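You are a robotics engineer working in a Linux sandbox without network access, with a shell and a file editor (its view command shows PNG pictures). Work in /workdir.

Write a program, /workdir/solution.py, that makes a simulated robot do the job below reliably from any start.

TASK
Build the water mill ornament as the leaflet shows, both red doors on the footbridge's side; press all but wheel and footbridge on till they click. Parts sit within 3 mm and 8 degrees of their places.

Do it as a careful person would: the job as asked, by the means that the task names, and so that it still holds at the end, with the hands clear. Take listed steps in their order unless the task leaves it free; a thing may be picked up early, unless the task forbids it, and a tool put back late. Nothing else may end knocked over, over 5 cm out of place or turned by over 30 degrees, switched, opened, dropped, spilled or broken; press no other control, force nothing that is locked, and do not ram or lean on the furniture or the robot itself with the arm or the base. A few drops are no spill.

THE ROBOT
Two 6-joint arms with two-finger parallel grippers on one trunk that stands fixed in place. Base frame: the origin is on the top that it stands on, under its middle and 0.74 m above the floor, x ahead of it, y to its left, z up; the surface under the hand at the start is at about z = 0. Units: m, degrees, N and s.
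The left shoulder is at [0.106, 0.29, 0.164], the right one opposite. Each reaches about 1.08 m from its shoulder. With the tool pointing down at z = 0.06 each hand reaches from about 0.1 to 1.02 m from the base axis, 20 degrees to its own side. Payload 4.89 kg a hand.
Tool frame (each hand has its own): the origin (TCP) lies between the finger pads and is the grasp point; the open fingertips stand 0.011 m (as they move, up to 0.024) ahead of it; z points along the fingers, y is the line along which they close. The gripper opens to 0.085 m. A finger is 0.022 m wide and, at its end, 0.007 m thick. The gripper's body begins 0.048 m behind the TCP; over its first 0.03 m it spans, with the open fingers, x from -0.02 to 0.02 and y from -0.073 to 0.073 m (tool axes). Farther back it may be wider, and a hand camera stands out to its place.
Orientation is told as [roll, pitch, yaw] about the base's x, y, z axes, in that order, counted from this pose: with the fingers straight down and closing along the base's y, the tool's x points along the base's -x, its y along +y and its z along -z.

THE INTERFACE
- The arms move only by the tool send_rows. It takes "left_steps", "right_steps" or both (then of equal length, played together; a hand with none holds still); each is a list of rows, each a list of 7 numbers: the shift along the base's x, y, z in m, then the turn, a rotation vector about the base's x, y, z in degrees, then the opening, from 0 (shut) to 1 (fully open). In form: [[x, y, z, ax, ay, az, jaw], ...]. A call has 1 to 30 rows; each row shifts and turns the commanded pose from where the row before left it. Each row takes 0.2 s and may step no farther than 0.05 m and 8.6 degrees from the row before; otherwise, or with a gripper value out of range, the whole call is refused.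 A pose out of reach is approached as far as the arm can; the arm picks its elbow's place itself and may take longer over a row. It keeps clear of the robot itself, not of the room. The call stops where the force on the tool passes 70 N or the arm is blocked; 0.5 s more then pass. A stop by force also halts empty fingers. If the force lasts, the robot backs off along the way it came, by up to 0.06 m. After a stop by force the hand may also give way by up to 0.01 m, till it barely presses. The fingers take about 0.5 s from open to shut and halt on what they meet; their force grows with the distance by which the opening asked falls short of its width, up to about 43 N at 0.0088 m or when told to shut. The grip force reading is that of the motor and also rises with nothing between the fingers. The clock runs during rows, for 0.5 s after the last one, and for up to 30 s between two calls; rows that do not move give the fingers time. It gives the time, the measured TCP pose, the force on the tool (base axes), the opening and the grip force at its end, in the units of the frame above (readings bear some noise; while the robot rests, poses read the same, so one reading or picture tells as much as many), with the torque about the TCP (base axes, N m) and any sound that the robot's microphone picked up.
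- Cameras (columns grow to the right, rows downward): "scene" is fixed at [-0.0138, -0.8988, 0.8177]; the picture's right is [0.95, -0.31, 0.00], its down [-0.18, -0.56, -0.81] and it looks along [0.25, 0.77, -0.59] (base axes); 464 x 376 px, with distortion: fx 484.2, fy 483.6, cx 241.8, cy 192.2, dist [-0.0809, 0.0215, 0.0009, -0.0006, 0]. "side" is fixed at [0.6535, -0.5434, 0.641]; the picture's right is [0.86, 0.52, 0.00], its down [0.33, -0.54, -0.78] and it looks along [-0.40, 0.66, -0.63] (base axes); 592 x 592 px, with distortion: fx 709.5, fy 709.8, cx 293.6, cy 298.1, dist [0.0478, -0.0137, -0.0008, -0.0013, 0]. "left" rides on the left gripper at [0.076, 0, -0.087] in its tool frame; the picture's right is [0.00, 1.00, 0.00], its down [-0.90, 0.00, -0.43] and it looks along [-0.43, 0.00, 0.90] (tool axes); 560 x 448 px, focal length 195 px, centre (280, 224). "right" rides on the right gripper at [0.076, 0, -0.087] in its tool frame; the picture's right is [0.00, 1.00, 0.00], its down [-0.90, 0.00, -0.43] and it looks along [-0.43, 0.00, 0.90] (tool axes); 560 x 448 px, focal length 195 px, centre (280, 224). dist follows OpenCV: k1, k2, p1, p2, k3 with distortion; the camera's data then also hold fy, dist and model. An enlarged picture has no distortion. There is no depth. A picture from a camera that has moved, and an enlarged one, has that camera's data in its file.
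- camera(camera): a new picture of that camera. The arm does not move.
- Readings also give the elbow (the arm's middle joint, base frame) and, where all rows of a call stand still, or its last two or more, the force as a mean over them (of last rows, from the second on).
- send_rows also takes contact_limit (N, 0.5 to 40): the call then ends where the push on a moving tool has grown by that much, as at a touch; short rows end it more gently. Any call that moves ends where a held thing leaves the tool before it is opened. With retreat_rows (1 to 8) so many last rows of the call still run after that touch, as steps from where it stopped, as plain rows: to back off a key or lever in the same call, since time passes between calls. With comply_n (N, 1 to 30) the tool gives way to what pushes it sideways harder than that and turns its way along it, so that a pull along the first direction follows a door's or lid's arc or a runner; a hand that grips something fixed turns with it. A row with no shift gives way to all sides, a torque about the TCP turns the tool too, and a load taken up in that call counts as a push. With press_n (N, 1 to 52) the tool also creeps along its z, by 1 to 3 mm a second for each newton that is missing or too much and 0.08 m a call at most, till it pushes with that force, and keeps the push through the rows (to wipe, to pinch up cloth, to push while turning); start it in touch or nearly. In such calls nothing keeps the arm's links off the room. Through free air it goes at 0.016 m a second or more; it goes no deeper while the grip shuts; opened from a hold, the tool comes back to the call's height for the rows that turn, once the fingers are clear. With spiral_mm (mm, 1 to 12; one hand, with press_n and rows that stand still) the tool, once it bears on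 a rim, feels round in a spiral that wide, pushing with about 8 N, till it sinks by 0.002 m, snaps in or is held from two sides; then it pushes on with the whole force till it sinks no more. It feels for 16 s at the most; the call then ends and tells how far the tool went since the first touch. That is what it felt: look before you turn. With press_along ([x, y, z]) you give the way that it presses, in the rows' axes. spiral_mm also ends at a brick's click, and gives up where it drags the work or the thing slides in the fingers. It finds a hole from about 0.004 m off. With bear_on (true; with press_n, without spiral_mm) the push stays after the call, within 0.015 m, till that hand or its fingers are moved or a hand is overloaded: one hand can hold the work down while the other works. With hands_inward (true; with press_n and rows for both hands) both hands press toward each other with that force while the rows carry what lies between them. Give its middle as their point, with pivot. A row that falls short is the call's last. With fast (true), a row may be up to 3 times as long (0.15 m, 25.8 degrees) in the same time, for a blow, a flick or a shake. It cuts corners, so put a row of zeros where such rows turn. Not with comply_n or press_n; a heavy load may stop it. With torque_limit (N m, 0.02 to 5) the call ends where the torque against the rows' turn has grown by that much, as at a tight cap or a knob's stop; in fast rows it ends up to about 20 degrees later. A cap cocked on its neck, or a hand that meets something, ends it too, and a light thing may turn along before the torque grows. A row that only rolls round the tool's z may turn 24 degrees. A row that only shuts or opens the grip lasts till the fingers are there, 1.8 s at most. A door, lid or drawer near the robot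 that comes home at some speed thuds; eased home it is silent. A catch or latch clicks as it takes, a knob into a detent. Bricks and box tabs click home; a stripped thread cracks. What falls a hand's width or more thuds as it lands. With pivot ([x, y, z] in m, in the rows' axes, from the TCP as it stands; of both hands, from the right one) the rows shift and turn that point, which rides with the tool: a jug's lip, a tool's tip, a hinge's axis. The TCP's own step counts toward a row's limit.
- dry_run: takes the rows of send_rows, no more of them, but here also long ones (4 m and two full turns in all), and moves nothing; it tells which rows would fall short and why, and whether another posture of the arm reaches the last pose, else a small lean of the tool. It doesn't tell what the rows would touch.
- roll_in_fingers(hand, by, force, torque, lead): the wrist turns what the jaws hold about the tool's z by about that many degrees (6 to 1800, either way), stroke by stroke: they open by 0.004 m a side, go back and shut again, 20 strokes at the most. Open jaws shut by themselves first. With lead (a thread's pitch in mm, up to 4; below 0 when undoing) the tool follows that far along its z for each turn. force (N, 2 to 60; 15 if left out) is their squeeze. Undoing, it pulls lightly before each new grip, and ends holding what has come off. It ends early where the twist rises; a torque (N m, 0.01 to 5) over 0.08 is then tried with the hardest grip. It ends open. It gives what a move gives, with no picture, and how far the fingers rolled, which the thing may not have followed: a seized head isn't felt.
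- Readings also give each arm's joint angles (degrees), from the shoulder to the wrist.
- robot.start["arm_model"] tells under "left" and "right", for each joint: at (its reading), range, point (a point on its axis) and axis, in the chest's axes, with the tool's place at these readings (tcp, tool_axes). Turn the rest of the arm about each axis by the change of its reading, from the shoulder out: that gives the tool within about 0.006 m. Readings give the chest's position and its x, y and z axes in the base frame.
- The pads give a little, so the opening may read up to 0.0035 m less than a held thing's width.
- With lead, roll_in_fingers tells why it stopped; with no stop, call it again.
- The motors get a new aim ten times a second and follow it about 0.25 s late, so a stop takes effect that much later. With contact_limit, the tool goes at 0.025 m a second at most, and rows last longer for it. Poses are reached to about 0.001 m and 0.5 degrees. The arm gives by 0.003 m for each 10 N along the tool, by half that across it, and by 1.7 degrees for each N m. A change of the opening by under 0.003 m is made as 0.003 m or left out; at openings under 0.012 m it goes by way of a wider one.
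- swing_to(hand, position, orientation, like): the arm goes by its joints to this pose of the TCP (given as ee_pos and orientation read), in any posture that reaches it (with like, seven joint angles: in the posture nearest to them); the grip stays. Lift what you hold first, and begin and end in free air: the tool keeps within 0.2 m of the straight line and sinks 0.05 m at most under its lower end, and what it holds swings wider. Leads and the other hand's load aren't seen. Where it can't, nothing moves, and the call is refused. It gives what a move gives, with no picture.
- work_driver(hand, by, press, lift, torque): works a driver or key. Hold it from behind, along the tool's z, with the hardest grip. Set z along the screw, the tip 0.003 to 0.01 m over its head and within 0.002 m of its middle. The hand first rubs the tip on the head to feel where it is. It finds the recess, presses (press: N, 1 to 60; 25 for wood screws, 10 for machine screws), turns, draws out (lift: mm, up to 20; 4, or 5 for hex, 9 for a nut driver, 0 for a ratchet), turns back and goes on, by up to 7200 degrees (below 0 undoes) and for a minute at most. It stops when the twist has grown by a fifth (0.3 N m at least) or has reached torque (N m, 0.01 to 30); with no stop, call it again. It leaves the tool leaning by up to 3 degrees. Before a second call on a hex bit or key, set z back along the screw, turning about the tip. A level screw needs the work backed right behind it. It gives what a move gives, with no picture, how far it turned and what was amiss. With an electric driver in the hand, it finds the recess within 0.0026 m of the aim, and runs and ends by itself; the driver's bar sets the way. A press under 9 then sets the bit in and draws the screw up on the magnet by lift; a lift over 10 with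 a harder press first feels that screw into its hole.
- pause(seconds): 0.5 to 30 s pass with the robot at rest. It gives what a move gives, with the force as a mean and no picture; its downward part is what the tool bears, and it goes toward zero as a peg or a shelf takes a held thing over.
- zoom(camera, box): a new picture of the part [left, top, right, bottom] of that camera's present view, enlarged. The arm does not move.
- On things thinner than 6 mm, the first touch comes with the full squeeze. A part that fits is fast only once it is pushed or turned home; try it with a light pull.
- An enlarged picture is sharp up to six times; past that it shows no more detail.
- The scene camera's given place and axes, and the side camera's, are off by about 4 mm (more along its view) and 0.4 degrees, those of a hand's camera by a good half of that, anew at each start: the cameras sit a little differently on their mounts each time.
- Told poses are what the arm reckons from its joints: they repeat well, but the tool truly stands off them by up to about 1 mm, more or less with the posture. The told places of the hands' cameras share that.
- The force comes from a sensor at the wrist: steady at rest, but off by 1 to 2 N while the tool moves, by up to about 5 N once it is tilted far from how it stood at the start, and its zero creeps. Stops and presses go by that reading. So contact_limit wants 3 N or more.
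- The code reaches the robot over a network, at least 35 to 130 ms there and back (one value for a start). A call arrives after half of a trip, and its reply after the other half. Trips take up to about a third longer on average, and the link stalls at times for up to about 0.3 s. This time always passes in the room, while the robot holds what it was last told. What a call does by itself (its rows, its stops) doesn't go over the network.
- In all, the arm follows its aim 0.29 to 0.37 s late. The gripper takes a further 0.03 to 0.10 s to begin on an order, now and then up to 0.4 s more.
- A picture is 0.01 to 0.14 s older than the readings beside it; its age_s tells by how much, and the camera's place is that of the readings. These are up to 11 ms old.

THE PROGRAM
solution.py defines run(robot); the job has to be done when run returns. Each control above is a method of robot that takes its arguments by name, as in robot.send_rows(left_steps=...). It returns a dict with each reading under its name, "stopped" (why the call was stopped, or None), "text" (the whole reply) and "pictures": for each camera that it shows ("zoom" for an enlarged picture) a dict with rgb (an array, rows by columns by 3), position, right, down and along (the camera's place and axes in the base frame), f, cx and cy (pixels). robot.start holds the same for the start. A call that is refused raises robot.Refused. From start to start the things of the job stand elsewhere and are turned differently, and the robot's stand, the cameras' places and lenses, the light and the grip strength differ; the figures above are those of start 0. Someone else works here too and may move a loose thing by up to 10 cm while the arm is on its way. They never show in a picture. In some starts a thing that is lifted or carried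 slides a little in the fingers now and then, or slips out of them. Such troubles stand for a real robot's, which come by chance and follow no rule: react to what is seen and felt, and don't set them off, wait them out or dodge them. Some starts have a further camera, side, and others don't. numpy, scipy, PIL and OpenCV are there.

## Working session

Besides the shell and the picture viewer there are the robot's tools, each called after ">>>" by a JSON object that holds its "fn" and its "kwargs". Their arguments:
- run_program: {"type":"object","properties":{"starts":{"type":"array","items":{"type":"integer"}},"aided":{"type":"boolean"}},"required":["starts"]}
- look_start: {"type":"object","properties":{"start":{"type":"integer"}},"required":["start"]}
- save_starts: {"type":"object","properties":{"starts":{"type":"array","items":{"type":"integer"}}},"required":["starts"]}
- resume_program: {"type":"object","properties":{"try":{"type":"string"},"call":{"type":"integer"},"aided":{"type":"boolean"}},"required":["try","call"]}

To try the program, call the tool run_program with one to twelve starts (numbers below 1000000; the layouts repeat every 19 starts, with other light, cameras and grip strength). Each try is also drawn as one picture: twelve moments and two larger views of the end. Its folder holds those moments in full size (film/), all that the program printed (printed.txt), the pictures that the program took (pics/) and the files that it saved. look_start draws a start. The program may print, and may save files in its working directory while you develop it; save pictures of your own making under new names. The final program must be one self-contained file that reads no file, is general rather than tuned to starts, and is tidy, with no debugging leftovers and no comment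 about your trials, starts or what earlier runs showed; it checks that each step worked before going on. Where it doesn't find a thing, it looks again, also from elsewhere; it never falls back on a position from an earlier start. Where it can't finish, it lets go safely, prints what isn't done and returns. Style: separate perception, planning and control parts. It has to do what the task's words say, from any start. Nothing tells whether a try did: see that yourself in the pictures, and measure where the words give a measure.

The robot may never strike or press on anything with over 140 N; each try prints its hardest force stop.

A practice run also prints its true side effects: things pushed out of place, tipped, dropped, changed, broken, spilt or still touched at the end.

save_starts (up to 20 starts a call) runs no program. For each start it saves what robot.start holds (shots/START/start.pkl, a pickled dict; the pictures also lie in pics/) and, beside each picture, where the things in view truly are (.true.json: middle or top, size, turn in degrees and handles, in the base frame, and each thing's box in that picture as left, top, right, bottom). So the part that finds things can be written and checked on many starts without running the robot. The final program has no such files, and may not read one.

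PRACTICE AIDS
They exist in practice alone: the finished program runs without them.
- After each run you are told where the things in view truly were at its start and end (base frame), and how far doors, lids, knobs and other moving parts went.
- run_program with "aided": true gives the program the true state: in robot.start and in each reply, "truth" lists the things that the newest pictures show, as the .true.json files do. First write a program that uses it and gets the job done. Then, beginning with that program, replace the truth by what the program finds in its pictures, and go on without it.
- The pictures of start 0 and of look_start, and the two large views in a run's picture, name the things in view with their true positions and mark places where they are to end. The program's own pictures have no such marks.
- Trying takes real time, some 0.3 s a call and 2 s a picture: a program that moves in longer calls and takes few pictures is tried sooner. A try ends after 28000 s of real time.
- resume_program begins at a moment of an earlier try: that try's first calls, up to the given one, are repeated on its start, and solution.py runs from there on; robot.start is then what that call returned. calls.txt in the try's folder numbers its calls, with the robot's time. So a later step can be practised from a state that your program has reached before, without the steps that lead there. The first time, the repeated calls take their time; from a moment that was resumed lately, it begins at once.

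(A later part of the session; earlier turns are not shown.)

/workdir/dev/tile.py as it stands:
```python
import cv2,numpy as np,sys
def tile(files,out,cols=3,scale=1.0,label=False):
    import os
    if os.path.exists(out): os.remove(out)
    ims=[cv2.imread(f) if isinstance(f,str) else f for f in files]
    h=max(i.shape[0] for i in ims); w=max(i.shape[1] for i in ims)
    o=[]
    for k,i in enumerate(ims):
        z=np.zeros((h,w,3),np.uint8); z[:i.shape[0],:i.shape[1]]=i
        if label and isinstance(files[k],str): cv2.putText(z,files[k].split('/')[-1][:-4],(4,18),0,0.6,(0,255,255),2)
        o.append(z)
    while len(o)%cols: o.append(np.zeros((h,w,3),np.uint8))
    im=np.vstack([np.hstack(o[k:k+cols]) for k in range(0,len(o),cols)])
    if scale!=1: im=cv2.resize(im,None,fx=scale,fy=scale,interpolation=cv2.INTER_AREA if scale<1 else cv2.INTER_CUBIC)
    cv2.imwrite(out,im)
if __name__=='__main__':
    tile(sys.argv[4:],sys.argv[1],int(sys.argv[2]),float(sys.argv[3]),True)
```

```bash
cd /workdir && cat src/50_kin* src/55_plan*
```

```text
# ---------------------------------------------------------------------------
# Planning: the arm's kinematics
# ---------------------------------------------------------------------------

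DOWN = np.diag([-1.0, 1.0, -1.0])
CAMERA_AXES = turn(EY, -25.5) @ turn(EZ, 90)
ARM_FOOT = np.array([0.06, -0.42, 0.164])
UPPER_ARM, FOREARM, SIDEWAYS, WRIST, HAND = 0.425, 0.392, 0.134, 0.100, 0.242


def tool_turn(yaw, pitch=0.0):
    """The tool's axes; a positive pitch leans its back away from its camera."""
    return turn(EZ, yaw) @ turn(EY, pitch) @ DOWN


def solve_arm(hand, tool):
    """Joint angles (elbow up) and the arm's bends from the table to the wrist, or None out of reach."""
    mirror = np.array([1.0, -1.0 if hand == "left" else 1.0, 1.0])
    along, across = tool.R[:, 2] * mirror, tool.R[:, 0] * mirror
    wrist = tool.p * mirror - HAND * along - ARM_FOOT
    radius = np.hypot(wrist[0], wrist[1])
    if radius < SIDEWAYS + 0.03:
        return None
    pan = np.arctan2(wrist[1], wrist[0]) - np.arcsin(SIDEWAYS / radius)
    out, side = np.array([np.cos(pan), np.sin(pan), 0]), np.array([-np.sin(pan), np.cos(pan), 0])
    dip = np.arctan2(-along @ out, -along[2])
    link = np.cos(dip) * out - np.sin(dip) * EZ
    knuckle = wrist - WRIST * link
    bend = ((knuckle @ out) ** 2 + knuckle[2] ** 2 - UPPER_ARM ** 2 - FOREARM ** 2) / (2 * UPPER_ARM * FOREARM)
    if not -0.95 < bend < 0.99:
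        return None
    elbow = np.arccos(bend)
    lift = np.arctan2(knuckle @ out, knuckle[2]) - np.arctan2(FOREARM * np.sin(elbow), UPPER_ARM + FOREARM * bend)
    roll = np.arctan2(-link @ (tool.R[:, 1] * -mirror * mirror[1]), -link @ across)
    angles = np.degrees([pan, lift, elbow, lift + elbow - dip, np.arccos(along @ side), roll])
    joint = UPPER_ARM * (np.sin(lift) * out + np.cos(lift) * EZ)
    bends = [-ARM_FOOT * EZ, 0 * side, 0.138 * side, joint + 0.138 * side, joint, knuckle - 0.127 * side, knuckle, wrist]
    return angles, (bends + ARM_FOOT) * mirror


def is_cramped(tool, bends):
    """Whether the hand or the wrist would meet their own arm, or the elbow the trunk."""
    fingers, wrist = tool(hand_shape(85).skin[::8]), chain([*bends[5:], tool.backed(0.2).p])
    upper_arm, forearm = chain(bends[:4]), chain(bends[4:6])
    return (cdist(fingers, upper_arm).min() < 0.1 or cdist(wrist, upper_arm).min() < 0.17
            or cdist(fingers, forearm).min() < 0.066 or TRUNK.distances(chain(bends[2:5])).min() < 0.07)


def lean_and_yaw(R):
    lean = swing(-EZ, R[:, 2])
    return Rotation.from_matrix(lean).as_rotvec(), heading((lean.T @ R @ DOWN)[:, 0])


def straight_path(hand, start, goal, step, turn_step):
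    """Poses from start to goal, turning the way round that the wrist's roll allows; None if there is none."""
    (lean0, yaw0), (lean1, yaw1) = lean_and_yaw(start.R), lean_and_yaw(goal.R)
    short = (yaw1 - yaw0 + 180) % 360 - 180
    for sweep in sorted((short, short - 360, short + 360), key=abs):
        degrees = abs(sweep) + np.degrees(np.linalg.norm(lean1 - lean0))
        count = int(np.ceil(max(1, np.linalg.norm(goal.p - start.p) / step, degrees / turn_step)))
        path = [Pose(start.p + (goal.p - start.p) * t,
                     Rotation.from_rotvec(lean0 + (lean1 - lean0) * t).as_matrix() @ tool_turn(yaw0 + sweep * t))
                for t in np.linspace(0, 1, count + 1)]
        arms = [solve_arm(hand, pose) for pose in path]
        if None not in arms:
            rolls = np.array([angles[5] for angles, _ in arms])
            if np.abs(np.diff(rolls)).max() < 90 and np.abs(rolls).max() < 174.5:
                return path
    return None


def path_through(hand, poses, step=0.04, turn_step=7.5):
    legs = [straight_path(hand, a, b, step, turn_step) for a, b in zip(poses, poses[1:])]
    return None if None in legs else poses[:1] + [pose for leg in legs for pose in leg[1:]]
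# ---------------------------------------------------------------------------
# Planning: grips, places to put things, viewpoints and paths
# ---------------------------------------------------------------------------

HANDS = ("right", "left")
PARKED = {"left": Pose((0.42, 0.31, 0.6), DOWN), "right": Pose((0.42, -0.31, 0.6), DOWN)}
LOOKOUT, STANDOFF, HOVER = 0.38, 0.07, 0.036
COMFORT, LIMB_RADIUS, HEADROOM = 4 * MM, 0.056, 0.015
LOAD_ROOM, CARRY_STEP = 0.02, 0.012
STEEPEST_LEAN, LONGEST_TURN = 61, 114
GOOD_GRIP, FAIR_GRIP, POOR_GRIP = 7.5, 9, 16  # costs
BARRED = 1e6
PATIENCE = 20000  # tool poses that one search may test

# `tool` is the tool's pose in the part's frame while the part is at `start`; `width` and `gap` are in mm.
Grip = collections.namedtuple("Grip", "cost start tool width gap")
Move = collections.namedtuple("Move", "cost hand part grip goal")
# The shut fingertips bear on the part at the pose `tool` and draw it along by `shift`.
Drag = collections.namedtuple("Drag", "hand part tool shift")


@functools.lru_cache(maxsize=None)
def parked_arm(hand):
    """Bodies that stand for an arm while it waits."""
    bends = solve_arm(hand, PARKED[hand])[1] / MM
    cube = np.array(list(itertools.product((-55, 55), repeat=3)))
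    links = [Solid(np.vstack([a + cube, b + cube])) for a, b in zip(bends, bends[1:])]
    return [(Shape(links, spacing=12.0), Pose()), (hand_shape(85), PARKED[hand])]


@functools.lru_cache(maxsize=None)
def pad_places(shape, pinch):
    """Every way to lay the pads on a pinch: tool axes, fingertips' middle, cost, and a label for near-equal ways."""
    ranges, closing = np.array([pinch.x, pinch.y, pinch.z], float), np.eye(3)[pinch.axis]
    half = np.diff(ranges)[:, 0] / 2 * (1 - closing)
    patch = np.unique(list(itertools.product(*np.linspace(-half, half, 15).T)), axis=0)
    patch = patch[shape.distances((patch + ranges[:, 0] + half) * MM) < MM]
    rows = []
    for number, spin in enumerate(turns(closing, 48)):
        along = spin @ np.roll(closing, 1)
        across = np.cross(closing, along)
        u, w = patch @ across, patch @ along
        sides = 2.0 * np.arange(-int(u.max() / 2) - 3, int(u.max() / 2) + 4)
        side, depth = (grid.reshape(-1, 1) for grid in np.meshgrid(sides, np.arange(w.min() + 2, w.max() + 12, 0.5)))
        touched = (np.abs(u - side) < 9.5) & (w < depth - 1.5) & (w > depth - 36)
        share = touched / np.maximum(touched.sum(1, keepdims=True), 1)
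        mean_u, mean_w = share @ u, share @ w
        span = np.sqrt(12 * np.maximum(share @ (u * u + w * w) - mean_u ** 2 - mean_w ** 2, 0))
        side, depth = side[:, 0], depth[:, 0]
        cost = 20 / (span + 0.1) + 0.05 * np.abs(mean_u - side) + 0.04 * np.hypot(mean_u, mean_w) + 0.015 * (depth - w.min())
        label = (number * 40 + np.rint(side / 6) + 20) * 40 + np.rint(depth / 4) + 20
        tips = (ranges.mean(1) + side[:, None] * across + depth[:, None] * along) * MM
        axes = np.broadcast_to(np.c_[across, closing, along], (len(tips), 3, 3))
        rows.append([column[span > 3.5] for column in (axes, tips, cost + pinch.cost, label)])
    return [np.concatenate(column) for column in zip(*rows)]


def levelled(part, pose):
    """Equal poses of a round part in which its pinches lie level; the pose itself for other parts."""
    if part.axle is None:
        return [pose]
    up = pose.R[2]
    if abs(up @ part.axle) > 0.85:
        return [pose @ Pose(R=spin) for spin in part.spins]
    x = unit(np.cross(part.axle, up))
    return [pose @ Pose(R=np.c_[x, np.cross(EZ, x), EZ] if part.axle is EZ else np.c_[x, EY, np.cross(x, EY)])]


def attitude_for(part, start, rest):
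    """The attitude in which a part taken at the start is left to lie; after a long turn it drops the last bit by itself."""
    excess = angle_between(rest[2], start.R[2]) - LONGEST_TURN
    if 0 < excess < 17:
        rest = rest @ turn(np.cross(start.R[2], rest[2]), excess)
    return Pose(R=rest) if part.leafy else levelled(part, Pose(R=rest))[0]


def grips_between(part, start, goal, seating):
    """Grips that keep the fingers off the floor and the hand steep enough at both poses, best first, the worse thinned out."""
    grips = []
    for pinch, pose in itertools.product(part.pinches, levelled(part, start)):
        axes, tips, cost, labels = pad_places(part.shape, pinch)
        width = float(np.diff((pinch.x, pinch.y, pinch.z)[pinch.axis])[0])
        if part.leafy:  # the leaves stay as they lie; it is the pads that go round the foot
            spin, pose = start.R.T @ pose.R, start
            axes, tips = spin @ axes, tips @ spin.T
        for end, seated in ((pose, False), (goal, seating)):
            rise = end.R[2] @ axes
            lean = np.degrees(np.arccos(np.clip(-rise[:, 2], -1, 1)))
            height = (tips @ end.R[2] - (part.shape.corners @ end.R[2]).min()) / MM
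            height -= np.abs(rise[:, :2]) @ [11, width / 2 + 12]
            cost = cost + (lean / (14 if seated else 35)) ** 2 + BARRED * ((lean > STEEPEST_LEAN) | (height < 1.1))
            cost = cost + (0.25 * np.maximum(5 - height, 0) if seated else 0.15 * np.maximum(2.5 - height, 0))
        order = np.flatnonzero(cost < POOR_GRIP)
        order = order[np.argsort(cost[order])]
        for k in order[np.unique(labels[order], return_index=True)[1]]:
            tool = Pose(tips[k], axes[k]).backed(fingertip(width * MM))
            grips += [Grip(cost[k] + extra, pose, tool @ Pose(R=flip), width, gap)
                      for flip in turns(EZ, 2) for gap, extra in ((5, 0.0), (2.5, 0.7))]
    grips.sort(key=first)
    return grips[:1200] + grips[1200::5]


@functools.lru_cache(maxsize=None)
def waystations(part, stops):
    """The attitudes from which the part can be turned to suit its seat, if it is set down so many times in between."""
    def leads_on(start):
        if stops == 0:
            return any(grip.cost < GOOD_GRIP for grip in grips_between(part, start, Pose(), True))
        return any(grips_between(part, start, attitude_for(part, start, rest), False) for rest in waystations(part, stops - 1))
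    return [rest for rest in part.attitudes if leads_on(Pose(R=rest))]


def fingertip_poses(part, pose):
    """Tool poses in which the shut fingertips rest on top of a lying part."""
    surface = pose(part.shape.swatches.points)
    spots = [np.mean(part.pinches[0][1:4], 1) * MM, part.shape.middle] if part.leafy else [part.shape.middle]
    for spot, pitch, yaw in itertools.product(pose(spots), (0, 20, -20, 35, -35), range(0, 360, 30)):
        under = (np.abs((surface - spot) @ turn(EZ, yaw))[:, :2] < (11 * MM, 7 * MM)).all(1)
        top = surface[under, 2].max(initial=spot[2]) + 5 * MM * abs(np.sin(np.radians(pitch)))
        yield Pose((*spot[:2], top), tool_turn(yaw, pitch)).backed(fingertip(0.0))


def raised(tool):
    return Pose((*tool.p[:2], max(tool.p[2], 0.24)), tool.R)


def has_slack(hand, tool):
    """Whether the arm is short enough of its limits to come and go there."""
    arms = [solve_arm(hand, pose) for pose in (tool, raised(tool))]
    return all(arm is not None and 22 < arm[0][2] < 156 and abs(arm[0][5]) < 170 for arm in arms)


def level_way(start, goal):
    """Level poses on the board, evenly spaced from the start's place and heading to the goal's."""
    yaw = heading(start.R[:, 0])
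    sweep = (heading(goal.R[:, 0]) - yaw + 180) % 360 - 180
    return [Pose((*(start.p + share * (goal.p - start.p))[:2], BOARD_TOP), turn(EZ, yaw + share * sweep))
            for share in np.linspace(0, 1, 7)]


def skimming(path, start, goal, clear):
    """A path let down as far as it stays clear, so that a load that slips has not far to fall."""
    heights = []
    for tool in path:
        while clear(tool.shifted(-0.01 * EZ)):
            tool = tool.shifted(-0.01 * EZ)
        heights.append(tool.p[2])
    heights[0], heights[-1] = max(heights[0], start.p[2]), max(heights[-1], goal.p[2])
    steps_away = np.abs(np.subtract.outer(*[np.arange(len(path))] * 2))
    heights = (heights - CARRY_STEP * np.maximum(steps_away - 1, 0)).max(1)
    return [Pose((*tool.p[:2], min(height, tool.p[2])), tool.R) for tool, height in zip(path, heights)]


class Planner:
    """Chooses among the ways to do a thing in the scene as it is known."""

    def __init__(self, scene):
        self.scene = scene
        self.hand = HANDS[0]
        self.mishaps = []
        self.patience = PATIENCE

    @property
    def hands_by_turn(self):
        """The working hand, then the idle one."""
        return HANDS if self.hand == HANDS[0] else HANDS[::-1]

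    def reaches(self, hand, tool, bodies, berth=0.045):
        """Whether the arm can take this pose with its links clear of everything and its hand clear of the other arm."""
        arm = solve_arm(hand, tool)
        if arm is None or arm[1][5:, 2].min() < LIMB_RADIUS + 0.02 or is_cramped(tool, arm[1]):
            return False
        idle, limbs = parked_arm(HANDS[hand == HANDS[0]]), chain(arm[1][4:])
        return (all(shape.distance(pose.inverse()(limbs), LIMB_RADIUS) >= LIMB_RADIUS for shape, pose in bodies + idle)
                and separation(hand_shape(85), tool, idle, berth) >= berth)

    def strain(self, hand, tool, shut, wide, bodies):
        """The cost of working at a tool pose, with the fingers between two openings (mm)."""
        self.patience -= 1
        shut, wide = hand_shape(round(shut)), hand_shape(round(wide))
        tests = ((wide, tool), (shut, tool), (wide, tool.backed(STANDOFF / 2)), (wide, tool.backed(STANDOFF)))
        if not has_slack(hand, tool) or any(clearance(*test, bodies, 1 * MM) < 0.8 * MM for test in tests):
            return BARRED
        if not all(has_slack(hand, pose) and self.reaches(hand, pose, bodies) for pose in (tool, tool.backed(STANDOFF), raised(tool))):
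            return BARRED
        room = clearance(wide, tool.shifted(COMFORT * EZ), bodies, COMFORT)
        repeats = sum(hand == other and np.all(np.less(tool.gap(pose), (0.075, 15))) for other, pose in self.mishaps)
        return 0.9 * (COMFORT - room) / MM + 2.5 * repeats

    def grip_strain(self, hand, grip, pose, bodies):
        return self.strain(hand, pose @ grip.tool, grip.width, grip.width + 2 * grip.gap, bodies)

    def pick_strain(self, hand, part, grip, bodies):
        own = clearance(hand_shape(round(grip.width + 2)), grip.start @ grip.tool, [(part.shape, grip.start)], MM)
        return self.grip_strain(hand, grip, grip.start, bodies) if own > 0.6 * MM else BARRED

    def has_room(self, part, grip, tool):
        """Whether the hand, with the part sitting in it as it now does, fits at this pose."""
        hand = hand_shape(round(grip.width + 2 * grip.gap))
        return solve_arm(self.hand, tool) is not None and clearance(hand, tool, self.scene.bodies(part), MM) > -0.5 * MM

    def best_move(self, part, grips, goals, bodies, picks, onward=lambda goal: True):
        """The cheapest way to take a part with one of the grips to one of the goals; `picks` keeps what is tested."""
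        best, goals = Move(BARRED, None, part, None, None), list(goals)
        for grip, hand in itertools.product(grips, self.hands_by_turn):
            if grip.cost > best.cost - 0.6 or self.patience < 0 or not goals:
                break
            cost = grip.cost + (0 if hand == self.hand else 4)
            if cost < best.cost and (hand, id(grip)) not in picks:
                picks[hand, id(grip)] = self.pick_strain(hand, part, grip, bodies)
            cost += picks.get((hand, id(grip)), BARRED)
            for swivel, goal in sorted(((grip.start.gap(goal)[1] / 400, goal) for goal in goals if cost < best.cost), key=first):
                total = cost + swivel + (self.grip_strain(hand, grip, goal, bodies) if cost + swivel < best.cost else 0)
                if total < best.cost and onward(goal):
                    best = Move(total, hand, part, grip, goal)
                elif total < best.cost:
                    goals.remove(goal)
        return best if best.hand else None

    def free_spots(self, part, start, bodies, count=4):
        """Points on the board with room round them, best first."""
        grid = np.array(list(itertools.product(np.arange(-0.26, 0.261, 0.02), np.arange(-0.1, 0.101, 0.02), [0.015])))
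        points = self.scene.board(grid)
        room = np.min([shape.distances(pose.inverse()(points)) for shape, pose in bodies if shape is not BOARD], 0)
        away = np.linalg.norm(points - start.p, axis=1) + 2 * np.abs(grid[:, 0])
        cost = np.where(room > part.shape.radius + 0.008, away - 12 * np.minimum(room, part.shape.radius + 0.05), BARRED)
        spots = []
        while len(spots) < count and cost.min() < BARRED:
            spots.append(points[cost.argmin()])
            cost[np.linalg.norm(points - spots[-1], axis=1) < 0.06] = BARRED
        return spots

    def put_aside(self, part, start, bodies, rests, onward=lambda goal: True, keep_off=()):
        """A move that leaves the part at a free spot, in the first of these attitudes that works."""
        for rest in rests:
            attitude = attitude_for(part, start, rest)
            options, picks = grips_between(part, start, attitude, False), {}
            for spot in self.free_spots(part, start, bodies + list(keep_off)) if options else ():
                goals = [self.scene.set_down(part, spin @ attitude.R, spot) for spin in turns(EZ, 12)]
                move = self.best_move(part, options, goals, bodies, picks, functools.cache(onward))
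                if move:
                    return move
        return None

    def route(self, part, start, bodies, stops, limit=FAIR_GRIP):
        """The first move of a way to the part's seat that sets it down so many times in between."""
        if stops == 0:
            seats = [self.scene.seat(part) @ Pose(R=same) for same in part.same]
            grips = [grip for grip in grips_between(part, start, seats[0], True) if grip.cost < limit]
            return self.best_move(part, grips, seats, bodies, {})
        onward = lambda goal: self.route(part, goal, bodies, stops - 1)
        return self.put_aside(part, start, bodies, waystations(part, stops - 1), onward)

    def afresh(self, search, *arguments, **options):
        self.patience = PATIENCE
        return search(*arguments, **options)

    def next_move(self, part):
        """The next move towards seating a part; it may be one that first makes room."""
        start, seat, bodies = self.scene.poses[part], self.scene.seat(part), self.scene.bodies(part)
        loose = [other for other in self.scene.loose_parts() if other is not part]
        covered = separation(part.shape, seat, [(other.shape, self.scene.poses[other]) for other in loose], 3 * MM) < 3 * MM
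        if covered or not self.afresh(self.route, part, seat, bodies, 0, POOR_GRIP):
            return self.make_room(part, seat, loose)
        if self.can_take(part, start, bodies):
            for stops, limit in ((0, FAIR_GRIP), (1, FAIR_GRIP), (2, FAIR_GRIP), (0, POOR_GRIP)):
                move = self.afresh(self.route, part, start, bodies, stops, limit)
                if move:
                    return move
            move = self.clear_away(part, [])
        else:
            hemmed_in = self.can_take(part, start, self.scene.bodies(part, *loose))
            move = None if hemmed_in else next(self.drags(part), None)
        return move or self.make_room(part, start, loose)

    def can_take(self, part, pose, bodies):
        grips = grips_between(part, pose, attitude_for(part, pose, pose.R), False)
        return any(self.pick_strain(hand, part, grip, bodies) < BARRED for grip in grips for hand in HANDS)

    def make_room(self, part, pose, loose):
        """A move that takes the nearest of the loose parts away from a part's pose."""
        nearness = lambda other: other.shape.distances(self.scene.poses[other].inverse()(pose(part.shape.skin))).min()
        for other in sorted(loose, key=nearness)[:3]:
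            if nearness(other) < 0.06:
                move = self.clear_away(other, [(other.shape, self.scene.poses[other]), (part.shape, pose)])
                move = move or next(self.drags(other), None)
                if move:
                    return move
        raise Setback(f"no way to take the {part.name}")

    def drags(self, part):
        """Ways to draw a part along the floor to where it can be gripped, the shortest first."""
        pose, bodies = self.scene.poses[part], self.scene.bodies(part)
        corners, middle = pose(part.shape.corners), pose(part.shape.middle)
        others = np.vstack([at(shape.skin) for shape, at in bodies])
        others = others[(others[:, 2] > corners[:, 2].min() + 3 * MM) & (others[:, 2] < corners[:, 2].max())]
        rim = ConvexHull(corners[:, :2]).equations
        gap = lambda shift: ((others - shift)[:, :2] @ rim[:, :2].T + rim[:, 2]).max(1).min(initial=0.03)
        touches = [(hand, tool) for hand in self.hands_by_turn for tool in fingertip_poses(part, pose)
                   if self.strain(hand, tool, 0, 0, bodies) < 5]
        for length in (0.015, 0.03, 0.06, 0.12, 0.2):
            shifts = [length * spin @ self.scene.board.R[:, 0] for spin in turns(EZ, 16)]
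            for shift in sorted(shifts, key=lambda shift: -gap(shift) - 0.1 * self.scene.board_margin(middle + shift))[:6]:
                way = np.linspace(0, 1, 2 + round(length / 0.01))[:, None] * shift
                free = (Drag(hand, part, tool, shift) for hand, tool in touches
                        if all(self.strain(hand, tool.shifted(step), 0, 0, bodies) < 5 for step in way[1:]))
                drag = min(map(gap, way)) > min(gap(0 * shift), 0) - MM and next(free, None)
                if drag and self.can_take(part, pose.shifted(shift), bodies):
                    yield drag

    def clear_away(self, part, keep_off):
        return self.afresh(self.put_aside, part, self.scene.poses[part], self.scene.bodies(part), part.attitudes, keep_off=keep_off)

    def way_down(self, load):
        """Where the part in the hand can be left."""
        part, grip = load.part, load.grip._replace(tool=load.held.inverse())
        rests = sorted([grip.start.R] + part.attitudes, key=lambda rest: angle_between(rest[2], grip.start.R[2]))
        bodies = self.scene.bodies(part)
        for rest, spot in itertools.product(rests, self.free_spots(part, grip.start, bodies)):
            goals = [self.scene.set_down(part, spin @ rest, spot) for spin in turns(EZ, 12)]
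            cost, goal = min(((self.grip_strain(self.hand, grip, goal, bodies), goal) for goal in goals), key=first)
            if cost < BARRED:
                return goal
        raise Setback(f"nowhere to put the {part.name} down")

    def pressing_pose(self, part):
        """The hand, and its pose with the fingertips on the seated part."""
        push, pose, options = part.push, self.scene.poses[part], []
        for hand, yaw, pitch in itertools.product(HANDS, push.headings, (0, 7, -7, 14, -14, 21, -21)):
            tool = Pose(pose(np.multiply(push.point, MM)), tool_turn(heading(pose.R[:, 0]) + yaw, pitch))
            tool = tool.backed(fingertip(push.opening * MM))
            cost = (pitch / 10) ** 2 + (0 if hand == self.hand else 4) + abs(lean_and_yaw(tool.R)[1]) / 200
            options.append((cost, hand, tool))
        best = (BARRED, None, None)
        for cost, hand, tool in sorted(options, key=first):
            if cost < best[0]:
                cost += self.strain(hand, tool, push.opening, push.opening, self.scene.bodies(part))
                best = min(best, (cost, hand, tool), key=first)
        if best[1] is None:
            raise Setback(f"no way to press the {part.name}")
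        return best[1:]

    def base_is_borne(self, pose, margin):
        """Whether the board lies under every point at which the base is pressed."""
        points = [(0, 0, 0)] + [part.seat for part in STEPS if part.push and part not in self.scene.clicked]
        return self.scene.board_margin(pose(np.multiply(points, MM))).min() > margin

    def base_move(self):
        """A low slide that brings the base onto the board, or a move that clears its way."""
        start, fixed = self.scene.poses[BASE], self.scene.bodies(BASE, *STEPS)
        loose = self.scene.loose_parts()
        things = [(part.shape, self.scene.poses[part]) for part in loose] + [body for body in fixed if body[0] is not BOARD]
        points = [pose(shape.skin[::3]) for shape, pose in things]
        points = [np.vstack([own[own[:, 2] < 0.08], [9, 9, 0]]) * [1, 1, 0] for own in points]
        firsts, points = np.cumsum([0] + [len(own) for own in points[:-1]]), np.vstack(points)
        rim = ConvexHull(BASE.shape.corners[:, :2]).equations
        gaps = lambda pose: np.minimum.reduceat((pose.inverse()(points)[:, :2] @ rim[:, :2].T + rim[:, 2]).max(1), firsts)
        tight, options = np.minimum(gaps(level_way(start, start)[0]) - 1 * MM, 6 * MM), []
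        for x, y, yaw in itertools.product(np.arange(-0.15, 0.181, 0.01), np.arange(-0.12, 0.121, 0.02), range(-90, 91, 10)):
            goal = Pose(start.p + (x, y, 0), turn(EZ, heading(start.R[:, 0]) + yaw))
            if self.base_is_borne(goal, 0.018):
                way = level_way(start, goal)[1:]
                room = np.array([gaps(pose) for pose in way])
                blocked = (room.min(0) < tight) | (room[-1] < 10 * MM)
                if not blocked[len(loose):].any():
                    crowding = np.clip(0.03 - room[-1], 0, 0.02).sum()
                    options.append((np.hypot(x, y) + abs(yaw) / 1200 + 0.08 * blocked.sum() + crowding, way, blocked))
        for _, way, blocked in sorted(options, key=first)[:40]:
            if blocked.any():
                move = self.clear_away(loose[blocked.argmax()], [(BASE.shape, pose) for pose in way])
            else:
                grips = grips_between(BASE, start, way[-1], True)
                move = self.afresh(self.best_move, BASE, grips, way[-1:], self.scene.bodies(BASE), {})
            if move:
                return move
        raise Setback("no way to bring the base onto the board")

    def viewpoint(self, mount, tool, part, bearing):
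        """A tool pose from which the camera sees the part from above and about that bearing."""
        pose, bodies = self.scene.poses[part], self.scene.bodies(part)
        middle, options = pose(part.shape.middle), []
        for off, out, up in itertools.product((0, 20, -20, 40, -40, 70, -70), (0.13, 0.08), (0.25, 0.3)):
            eye = middle + turn(EZ, bearing + off) @ EX * out + up * EZ
            hidden = 1 - in_sight(pose(part.shape.swatches.points[::20]) + MM * EZ, eye, bodies).mean()
            for R in (tool_turn(yaw) for yaw in range(0, 360, 30)):
                view = Pose(eye - R @ mount.p, R)
                x, y, z = (view @ mount).inverse()(middle)
                if abs(x / z) < 0.9 and -0.8 < y / z < 0.05:
                    cost = abs(off) / 25 - 25 * (out - up) + 8 * hidden + tool.gap(view)[1] / 150
                    options.append((cost, view))
        return next((view for _, view in sorted(options, key=first) if self.is_free(view)), None)

    def round_views(self, mount, point):
        """Upright tool poses, a quarter turn apart, that have the camera nearly over the point."""
        tools = []
        for yaw in (0, 90, 180, -90):
            options = [Pose(point + height * EZ + R @ (0.05 * EX - mount.p * [1, 1, 0]), R) for height in np.arange(0.13, 0.3, 0.03)
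                       for R in (tool_turn(yaw), tool_turn(yaw + 20), tool_turn(yaw - 20))]
            tools += itertools.islice(filter(self.is_free, options), 1)
        return tools

    def is_free(self, tool):
        """Whether the working hand has ample room at this pose."""
        bodies = self.scene.bodies()
        return (has_slack(self.hand, tool) and self.reaches(self.hand, tool, bodies)
                and clearance(hand_shape(85), tool, bodies, HEADROOM) >= HEADROOM
                and not any(hand == self.hand and tool.gap(pose)[0] < 0.03 for hand, pose in self.mishaps))

    def crossing(self, start, goal, opening_mm, load):
        """Poses from above the start to above the goal that clear everything."""
        bodies = self.scene.bodies(load and load.part)
        riders = [(hand_shape(opening_mm), Pose(), 0.008)] + ([(load.part.shape, load.held, LOAD_ROOM)] if load else [])
        ceiling = self.scene.tallest(load and load.part) + HEADROOM + (0.02 if load else 0.0)
        lowest = lambda tool: min((tool @ at)(shape.corners)[:, 2].min() for shape, at, _ in riders)
        clear = lambda tool: (all(clearance(shape, tool @ at, bodies, room) >= room for shape, at, room in riders)
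                              and self.reaches(self.hand, tool, bodies, 0.025))
        centre = self.scene.board.p
        for height in np.arange(0.1, 0.42, 0.02):
            ends = [Pose((*end.p[:2], max(height, end.p[2])), end.R) for end in (start, goal)]
            detours = [[]] + [[Pose((*centre[:2], height + 0.03), tool_turn(lean_and_yaw(end.R)[1])) for end in ends]]
            for via in detours if min(map(lowest, ends)) > ceiling else ():
                path = path_through(self.hand, [ends[0]] + via + [ends[1]], *((CARRY_STEP, 5) if load else ()))
                if path and min(map(lowest, path)) > ceiling and all(map(clear, path[1:-1])):
                    return skimming(path, start, goal, clear) if load and self.scene.knows_all_but(load.part) else path
        raise Setback("no clear path")
```

```bash
cd /workdir && cat dev/log.py dev/off.py dev/sub.py dev/mk.sh dev/x3.py; ls runs | tail -20; df -h . | tail -1
```

```text
import pickle, time, traceback
np.set_printoptions(suppress=True,linewidth=200,precision=2)
_LOG=open('log.txt','w'); _RIG=[None]; _N=[0]; _CALLS=[0]
_TN={'base':'ornament rock base','stone storey':'stone mill storey','timbered storey':'timbered mill storey','roof':'mill roof','wheel':'mill wheel','air stone':'air stone','green plant':'green plastic plant','red plant':'red plastic plant','wheel rest':'wooden wheel rest'}
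def _log(*a):
    print('%d/%.0f'%(_CALLS[0],_RIG[0].readings['t']) if _RIG[0] else '',*a,file=_LOG,flush=True)
def _ps(P): return 'None' if P is None else '[%s|%s]'%(' '.join('%.1f'%x for x in P.p*1000),' '.join('%.1f'%x for x in Rotation.from_matrix(P.R).as_euler('xyz',degrees=True)))
def _d(A,B):
    if A is None or B is None: return 'None'
    return 'd[%s|%s]'%(' '.join('%.1f'%x for x in (B.p-A.p)*1000),' '.join('%.1f'%x for x in Rotation.from_matrix(B.R@A.R.T).as_rotvec(degrees=True)))
def _truth(part,P):
    t=[x for x in _RIG[0].readings.get('truth',[]) if x['name']==_TN.get(part.name,part.name)]
    if not t: return ''
    if P is None: return 'T%s'%t[0]['centre']
    return 'T-err%s tilt%s yaw%s'%(np.round((P(part.shape.middle)-t[0]['centre'])*1000,1),t[0]['tilt'],t[0]['yaw'])
def _shape_name(s):
    for p in [BASE,WHEEL_REST]+STEPS:
        if p.shape is s: return p.name
    for k in range(87):
        if k in _OPEN and gripper_shape(k) is s: return k
_OPEN=set()
def _pack(x):
    if isinstance(x,View): return ('View',dict(jpg=cv2.imencode('.jpg',x.rgb[:,:,::-1],[cv2.IMWRITE_JPEG_QUALITY,97,cv2.IMWRITE_JPEG_SAMPLING_FACTOR,cv2.IMWRITE_JPEG_SAMPLING_FACTOR_444])[1],f=x.f,cx=x.centre[0]+.5,cy=x.centre[1]+.5,tool=_pack(x.tool),mount=_pack(x.tool.inverse()@x.camera),tint=x.tint,screens=[(_shape_name(s),_pack(P)) for s,P in x.screens]))
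    if isinstance(x,Pose): return ('Pose',(x.p,x.R))
    if isinstance(x,Grip): return ('Grip',(x.cost,_pack(x.start),_pack(x.tool),x.width,x.gap))
    if isinstance(x,Part): return ('Part',x.name)
    if isinstance(x,Scene): return ('Scene',dict(board=_pack(x.board),leaflet=_pack(x.leaflet),clutter=[s.corners for s,_ in x.clutter],poses={p.name:_pack(P) for p,P in x.poses.items()},built=[p.name for p in x.built],clicked=[p.name for p in x.clicked]))
    if isinstance(x,(list,tuple)): return ('list',[_pack(y) for y in x])
    return ('raw',x)
def _record(name,tell):
    f=globals()[name]
    def g(*a):
        _N[0]+=1; n=_N[0]; args=_pack(a); t0=time.process_time(); before=[copy.copy(x.poses) for x in a if isinstance(x,Scene)]; r=None
        try:
            r=f(*a); _log('#%d'%n,name,tell(r,*a,*before),'%.1fs'%(time.process_time()-t0)); return r
        finally: pickle.dump(dict(name=name,args=args,result=_pack(r),truth=_RIG[0].readings.get('truth')),open('r%03d_%s.pkl'%(n,name),'wb'))
    globals()[name]=g
def _tell_revise(r,sc,v,parts,before):
    return ' '.join('%s:%s%s %s'%(p.name,'moved ' if p in before else '',_ps(sc.poses.get(p)),_truth(p,sc.poses.get(p))) for p in parts if (p not in sc.poses or p not in before or (before[p] is not sc.poses[p] and p not in sc.built)))
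def _q(part,P,views): return '' if P is None else 'sh%.2f ag%.2f'%(refine_pose(part.shape,P,views,freedom(.05,.05),(0.15,))[1],agreement(part.shape,P,views))
_record('revise',_tell_revise)
_record('mount_from_base',lambda r,sc,vs,m,b:'%s %s %s'%(_d(m,r[0]),_ps(r[1]),r[2]))
_record('identify',lambda r,p,vs,sc,b:'%s n%d %s sure=%s %s %s %s'%(p.name,len(vs),_ps(r[0]),r[1],_d(b[p],r[0]),_q(p,r[0],vs),_truth(p,r[0])))
_record('pinpoint',lambda r,p,P,v:'%s %s %s %s'%(p.name,_d(P,r),_q(p,r,[v]),_truth(p,r)))
_record('place_in_hand',lambda r,p,g,H,v:'%s %s %s %s'%(p.name,_d(v.tool@H,v.tool@r),_q(p,v.tool@r,[v]),_truth(p,v.tool@r)))
def _wrap(cls,name,before=None,after=None):
    f=getattr(cls,name)
    def g(self,*a,**k):
        if before: before(self,*a,**k)
        t0=time.process_time(); r=f(self,*a,**k); self._dt=time.process_time()-t0
        if after: after(self,r,*a,**k)
        return r
    setattr(cls,name,g)
def _called(self,r,control,**k):
    _RIG[0]=self; _CALLS[0]+=1
    for h in HANDS: _OPEN.add(round(self.readings[h+'_opening']/MM))
    extra=[l for l in r['text'].split('\n') if l.startswith(('heard','the right tool','the left tool')) or 'short' in l or (l.startswith('stopped') and 'as much as was asked' not in l)]
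    if extra: _log('   !',extra)
_wrap(Rig,'call',after=_called)
_F=lambda a:np.array(a.rig.readings[a.hand+'_contact_force'])
_wrap(Arm,'feel_to',after=lambda s,r,goal,**k:(r or np.linalg.norm(s.pose.p-goal.p)>0.0007 or k) and _log('   feel',r,'off',(s.pose.p-goal.p)*1000,'F',_F(s),k.get('step','')))
_wrap(Arm,'trim',after=lambda s,r,goal:_log('   trim',_d(goal,s.pose)))
_wrap(Arm,'press',before=lambda s,*a,**k:(setattr(s,'_p0',s.pose),setattr(s,'_c0',_CALLS[0])),after=lambda s,r,f,e,**k:s._c0!=_CALLS[0] and _log('   press',f,k or '','n%d'%(_CALLS[0]-s._c0-1),_d(s._p0,s.pose),'F',_F(s)))
_wrap(Arm,'set_opening',after=lambda s,r,o:o==0 and _log('   shut',s.rig.readings[s.hand+'_opening'],s.rig.readings[s.hand+'_finger_force'],'F',_F(s)))
_lean=lambda T:angle_between(T.R[:,2],-EZ)
_wrap(Hands,'carry_out',before=lambda s,m:_log('DRAG',m.part.name,m.hand,_ps(m.tool),m.shift*1000) if isinstance(m,Drag) else _log('MOVE',m.part.name,m.hand,'cost %.1f lean %.0f/%.0f w%.0f gap%.1f'%(m.cost,_lean(m.grip.start@m.grip.tool),_lean(m.goal@m.grip.tool),m.grip.width,m.grip.gap),'tip',m.grip.tool.backed(-fingertip(m.grip.width*MM)).p*1000,'to',_ps(m.goal)))
_wrap(Hands,'press_home',before=lambda s,p:_log('PRESS',p.name,'misfit',np.multiply(s.scene.misfit(p),(1000,1))))
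_wrap(Scene,'is_seated',after=lambda s,r,p:s.misfit(p)[0]<0.02 and _log('   seated',r,_d(s.seat(p),s.poses[p])))
for _n in ('next_move','base_move','way_down'): _wrap(Planner,_n,after=lambda s,r,*a:s._dt>3 and _log('   plan %.1fs'%s._dt))
def _sb(self,*a):
    Exception.__init__(self,*a); _log('SETBACK',*a,'@',' < '.join(f.name for f in traceback.extract_stack()[-2:-7:-1]))
Setback.__init__=_sb
_run=run
def run(robot):
    try: _run(robot)
    finally: _log('END cpu %.0f'%time.process_time())
import threading, os, sys
def _watchdog():
    _log('WATCHDOG',' < '.join(f.name for f in traceback.extract_stack(sys._current_frames()[threading.main_thread().ident])[::-1][:10]))
    import ctypes; ctypes.pythonapi.PyThreadState_SetAsyncExc(ctypes.c_ulong(threading.main_thread().ident),ctypes.py_object(RuntimeError))
_logged_run=run
def run(robot):
    t=threading.Timer(4200,_watchdog); t.daemon=True; t.start()
    try: _logged_run(robot)
    finally: t.cancel()
import sys,glob,json,os
src=''.join(open(f).read()+'\n\n' for f in sorted(glob.glob('/workdir/src/[0-8]*.py')))
exec(compile(src,'src','exec'))
np.set_printoptions(suppress=True,linewidth=170,precision=4)
from tile import tile
def draw(view,items,scale=1,color=(255,0,255)):
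    im=cv2.resize(view.rgb[:,:,::-1].copy(),None,fx=scale,fy=scale,interpolation=cv2.INTER_CUBIC)
    for shape,pose in items:
        p=Probes(shape,pose,view,0.001)
        if not len(p.index): continue
        o,m=p.nearest(np.zeros(len(p.index)),0.0002)
        for u,mm in zip(p.at,m): cv2.circle(im,tuple(int(round(x*16)) for x in (u+.5)*scale-.5),12,(0,255,0) if mm>.3 else color,-1,cv2.LINE_AA,4)
    return im
import pickle
def load(f):
    d=pickle.load(open(glob.glob(f)[0],'rb')); T=Pose(*d['tool']); return View(d,T,T.inverse()@Pose(*d['cam']),d.get('tint',(0,0)))
def ps(P): return '[%s] rpy %s'%(' '.join('%.2f'%x for x in P.p*1000),' '.join('%.2f'%x for x in Rotation.from_matrix(P.R).as_euler('xyz',degrees=True)))
def PP(p,rpy): return Pose(np.array(p)*MM,Rotation.from_euler('xyz',rpy,degrees=True).as_matrix())
def unroll(v,P,r,L,name):
    # picture resampled on the plane through the axis that faces the camera, and on the near mantle line
    e=P.inverse()(v.camera.p); u=unit(e*[1,1,0]); w=np.cross(EZ,u)
    z=np.arange(-3,L+3,0.04); s=np.arange(-r-2,r+2,0.04)
    Z,S=np.meshgrid(z,s); H=np.sqrt(np.maximum(r*r-S*S,0))
    pts=P((Z[...,None]*EZ+S[...,None]*w+H[...,None]*u)*MM)
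    im=sample(v.rgb,v.pixels(pts))[:,:,::-1].copy(); im=np.clip(im*1.5,0,255).astype(np.uint8)
    for k in range(-2,int(L)+3):
        x=int((k+3)/0.04); cv2.line(im,(x,0),(x,14 if k%5 else 30),(0,255,255),1)
        cv2.line(im,(x,im.shape[0]//2-4),(x,im.shape[0]//2+4),(0,255,255),1)
    for k in (-r,r): y=int((k+r+2)/0.04); cv2.line(im,(0,y),(60,y),(0,255,255),1); cv2.line(im,(im.shape[1]-60,y),(im.shape[1],y),(0,255,255),1)
    return im
PARTS={p.name:p for p in [BASE,WHEEL_REST]+STEPS}
def unpack(x):
    k,d=x
    if k=='View':
        pic=dict(d,rgb=cv2.imdecode(d['jpg'],1)[:,:,::-1].copy())
        return View(pic,unpack(d['tool']),unpack(d['mount']),d['tint'],[(PARTS[n].shape if n in PARTS else gripper_shape(85 if n is None else n),unpack(P)) for n,P in d['screens']])
    if k=='Pose': return Pose(*d)
    if k=='Grip': return Grip(d[0],unpack(d[1]),unpack(d[2]),d[3],d[4])
    if k=='Part': return PARTS[d]
    if k=='Scene':
        sc=Scene(); sc.board=unpack(d['board']); sc.leaflet=unpack(d['leaflet']); sc.clutter=[(Shape([Solid(c/MM)],spacing=6.0),Pose()) for c in d['clutter']]
        sc.poses=Whereabouts({PARTS[n]:unpack(P) for n,P in d['poses'].items()}); sc.built=[PARTS[n] for n in d['built']]; sc.clicked={PARTS[n] for n in d['clicked']}; return sc
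    if k=='list': return [unpack(y) for y in d]
    return d
def rec(run,n):
    f=glob.glob('/workdir/runs/%s/r%03d_*.pkl'%(run,int(n)))[0]; d=pickle.load(open(f,'rb')); a=unpack(d['args'])
    if d['name']=='place_in_hand' and len(a)==3: a.insert(1,Grip(0,None,None,{'air':14,'whe':18,'sto':50,'tim':50,'roo':52,'chi':14.6,'foo':26,'gre':19,'red':19}[a[0].name[:3]],5))
    return d['name'],a,unpack(d['result']),d['truth']
import glob
def sub(f,a,b):
    f=glob.glob('/workdir/src/%s*'%f)[0] if not f.startswith('/') else f
    s=open(f).read(); assert s.count(a)==1,(f,s.count(a),a); open(f,'w').write(s.replace(a,b))
def between(f,a,z,b):
    f=glob.glob('/workdir/src/%s*'%f)[0] if not f.startswith('/') else f
    s=open(f).read(); assert s.count(a)==1,(f,s.count(a),a); i=s.index(a); j=s.index(z,i) if z else len(s); open(f,'w').write(s[:i]+b+s[j:])
#!/bin/bash
cd /workdir; python3 - "$@" <<'P'
import glob,sys
parts=[open(f).read().rstrip('\n') for f in sorted(glob.glob('src/[0-9]*.py'))+sys.argv[1:]]
open('solution.py','w').write(parts[0]+'\n\n'+'\n\n\n'.join(parts[1:])+'\n')
P
python3 -c "import solution"
import numpy as np
C=1
def show(tag,r,h):
    t=[(x['centre'][2]) for x in r.get('truth',[]) if any(k in x['name'] for k in('storey','roof','pot')) and x['centre'][2]>0.045]
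    s=[l[7:] for l in r['text'].split('\n') if l.startswith('heard')]
    print(tag,np.round(np.array(r[h+'_ee_pos'])*1000,1),'F',r[h+'_contact_force'],r[h+'_finger_force'],s,t[-1:]); return s
def run(robot):
    h=min(('left','right'),key=lambda h:robot.start[h+'_ee_pos'][2])
    rows=lambda n,j,dz=0:{h+'_steps':[[0,0,dz,0,0,0,j]]*n}
    r=robot.start; show('start',r,h)
    if r[h+'_ee_pos'][2]>0.169:
        for f in (5,6,6,7,7):
            r=robot.send_rows(**rows(4,0),press_n=f,press_along=[0,0,-1],comply_n=C); show('press%d'%f,r,h)
            if r[h+'_ee_pos'][2]<0.169: break
        r=robot.send_rows(**rows(4,0),press_n=2,press_along=[0,0,-1],comply_n=1); show('relax',r,h)
    w=r[h+'_opening']*1000
    for o in (w-5.6,w-2.5,w+0.6,w+10):
        r=robot.send_rows(**rows(3,o/85.3)); show('open%d'%o,r,h)
    r=robot.send_rows(**rows(5,25/85.3,0.005)); r=robot.send_rows(**rows(3,0))
    r=robot.send_rows(**rows(12,0,-0.001),contact_limit=4); show('touch',r,h)
    for f in (8,12,16,21,27,35):
        r=robot.send_rows(**rows(4,0),press_n=f,press_along=[0,0,-1],comply_n=C)
        if show('press%d'%f,r,h): break
    r=robot.send_rows(**rows(4,0),press_n=3,press_along=[0,0,-1],comply_n=1); show('relax',r,h)
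    r=robot.send_rows(**rows(5,0,0.005)); show('up',r,h)
025_start6
026_start100
026_start102
026_start105
026_start107
026_start109
026_start110
027_start107
028_start107
029_start2
030_start2
031_start2
032_start2
033_start107
034_start2
035_start110
036_start109
037_start109
038_start110
039_start2
/dev/vda        252G  4.6G   77G   6% /
```

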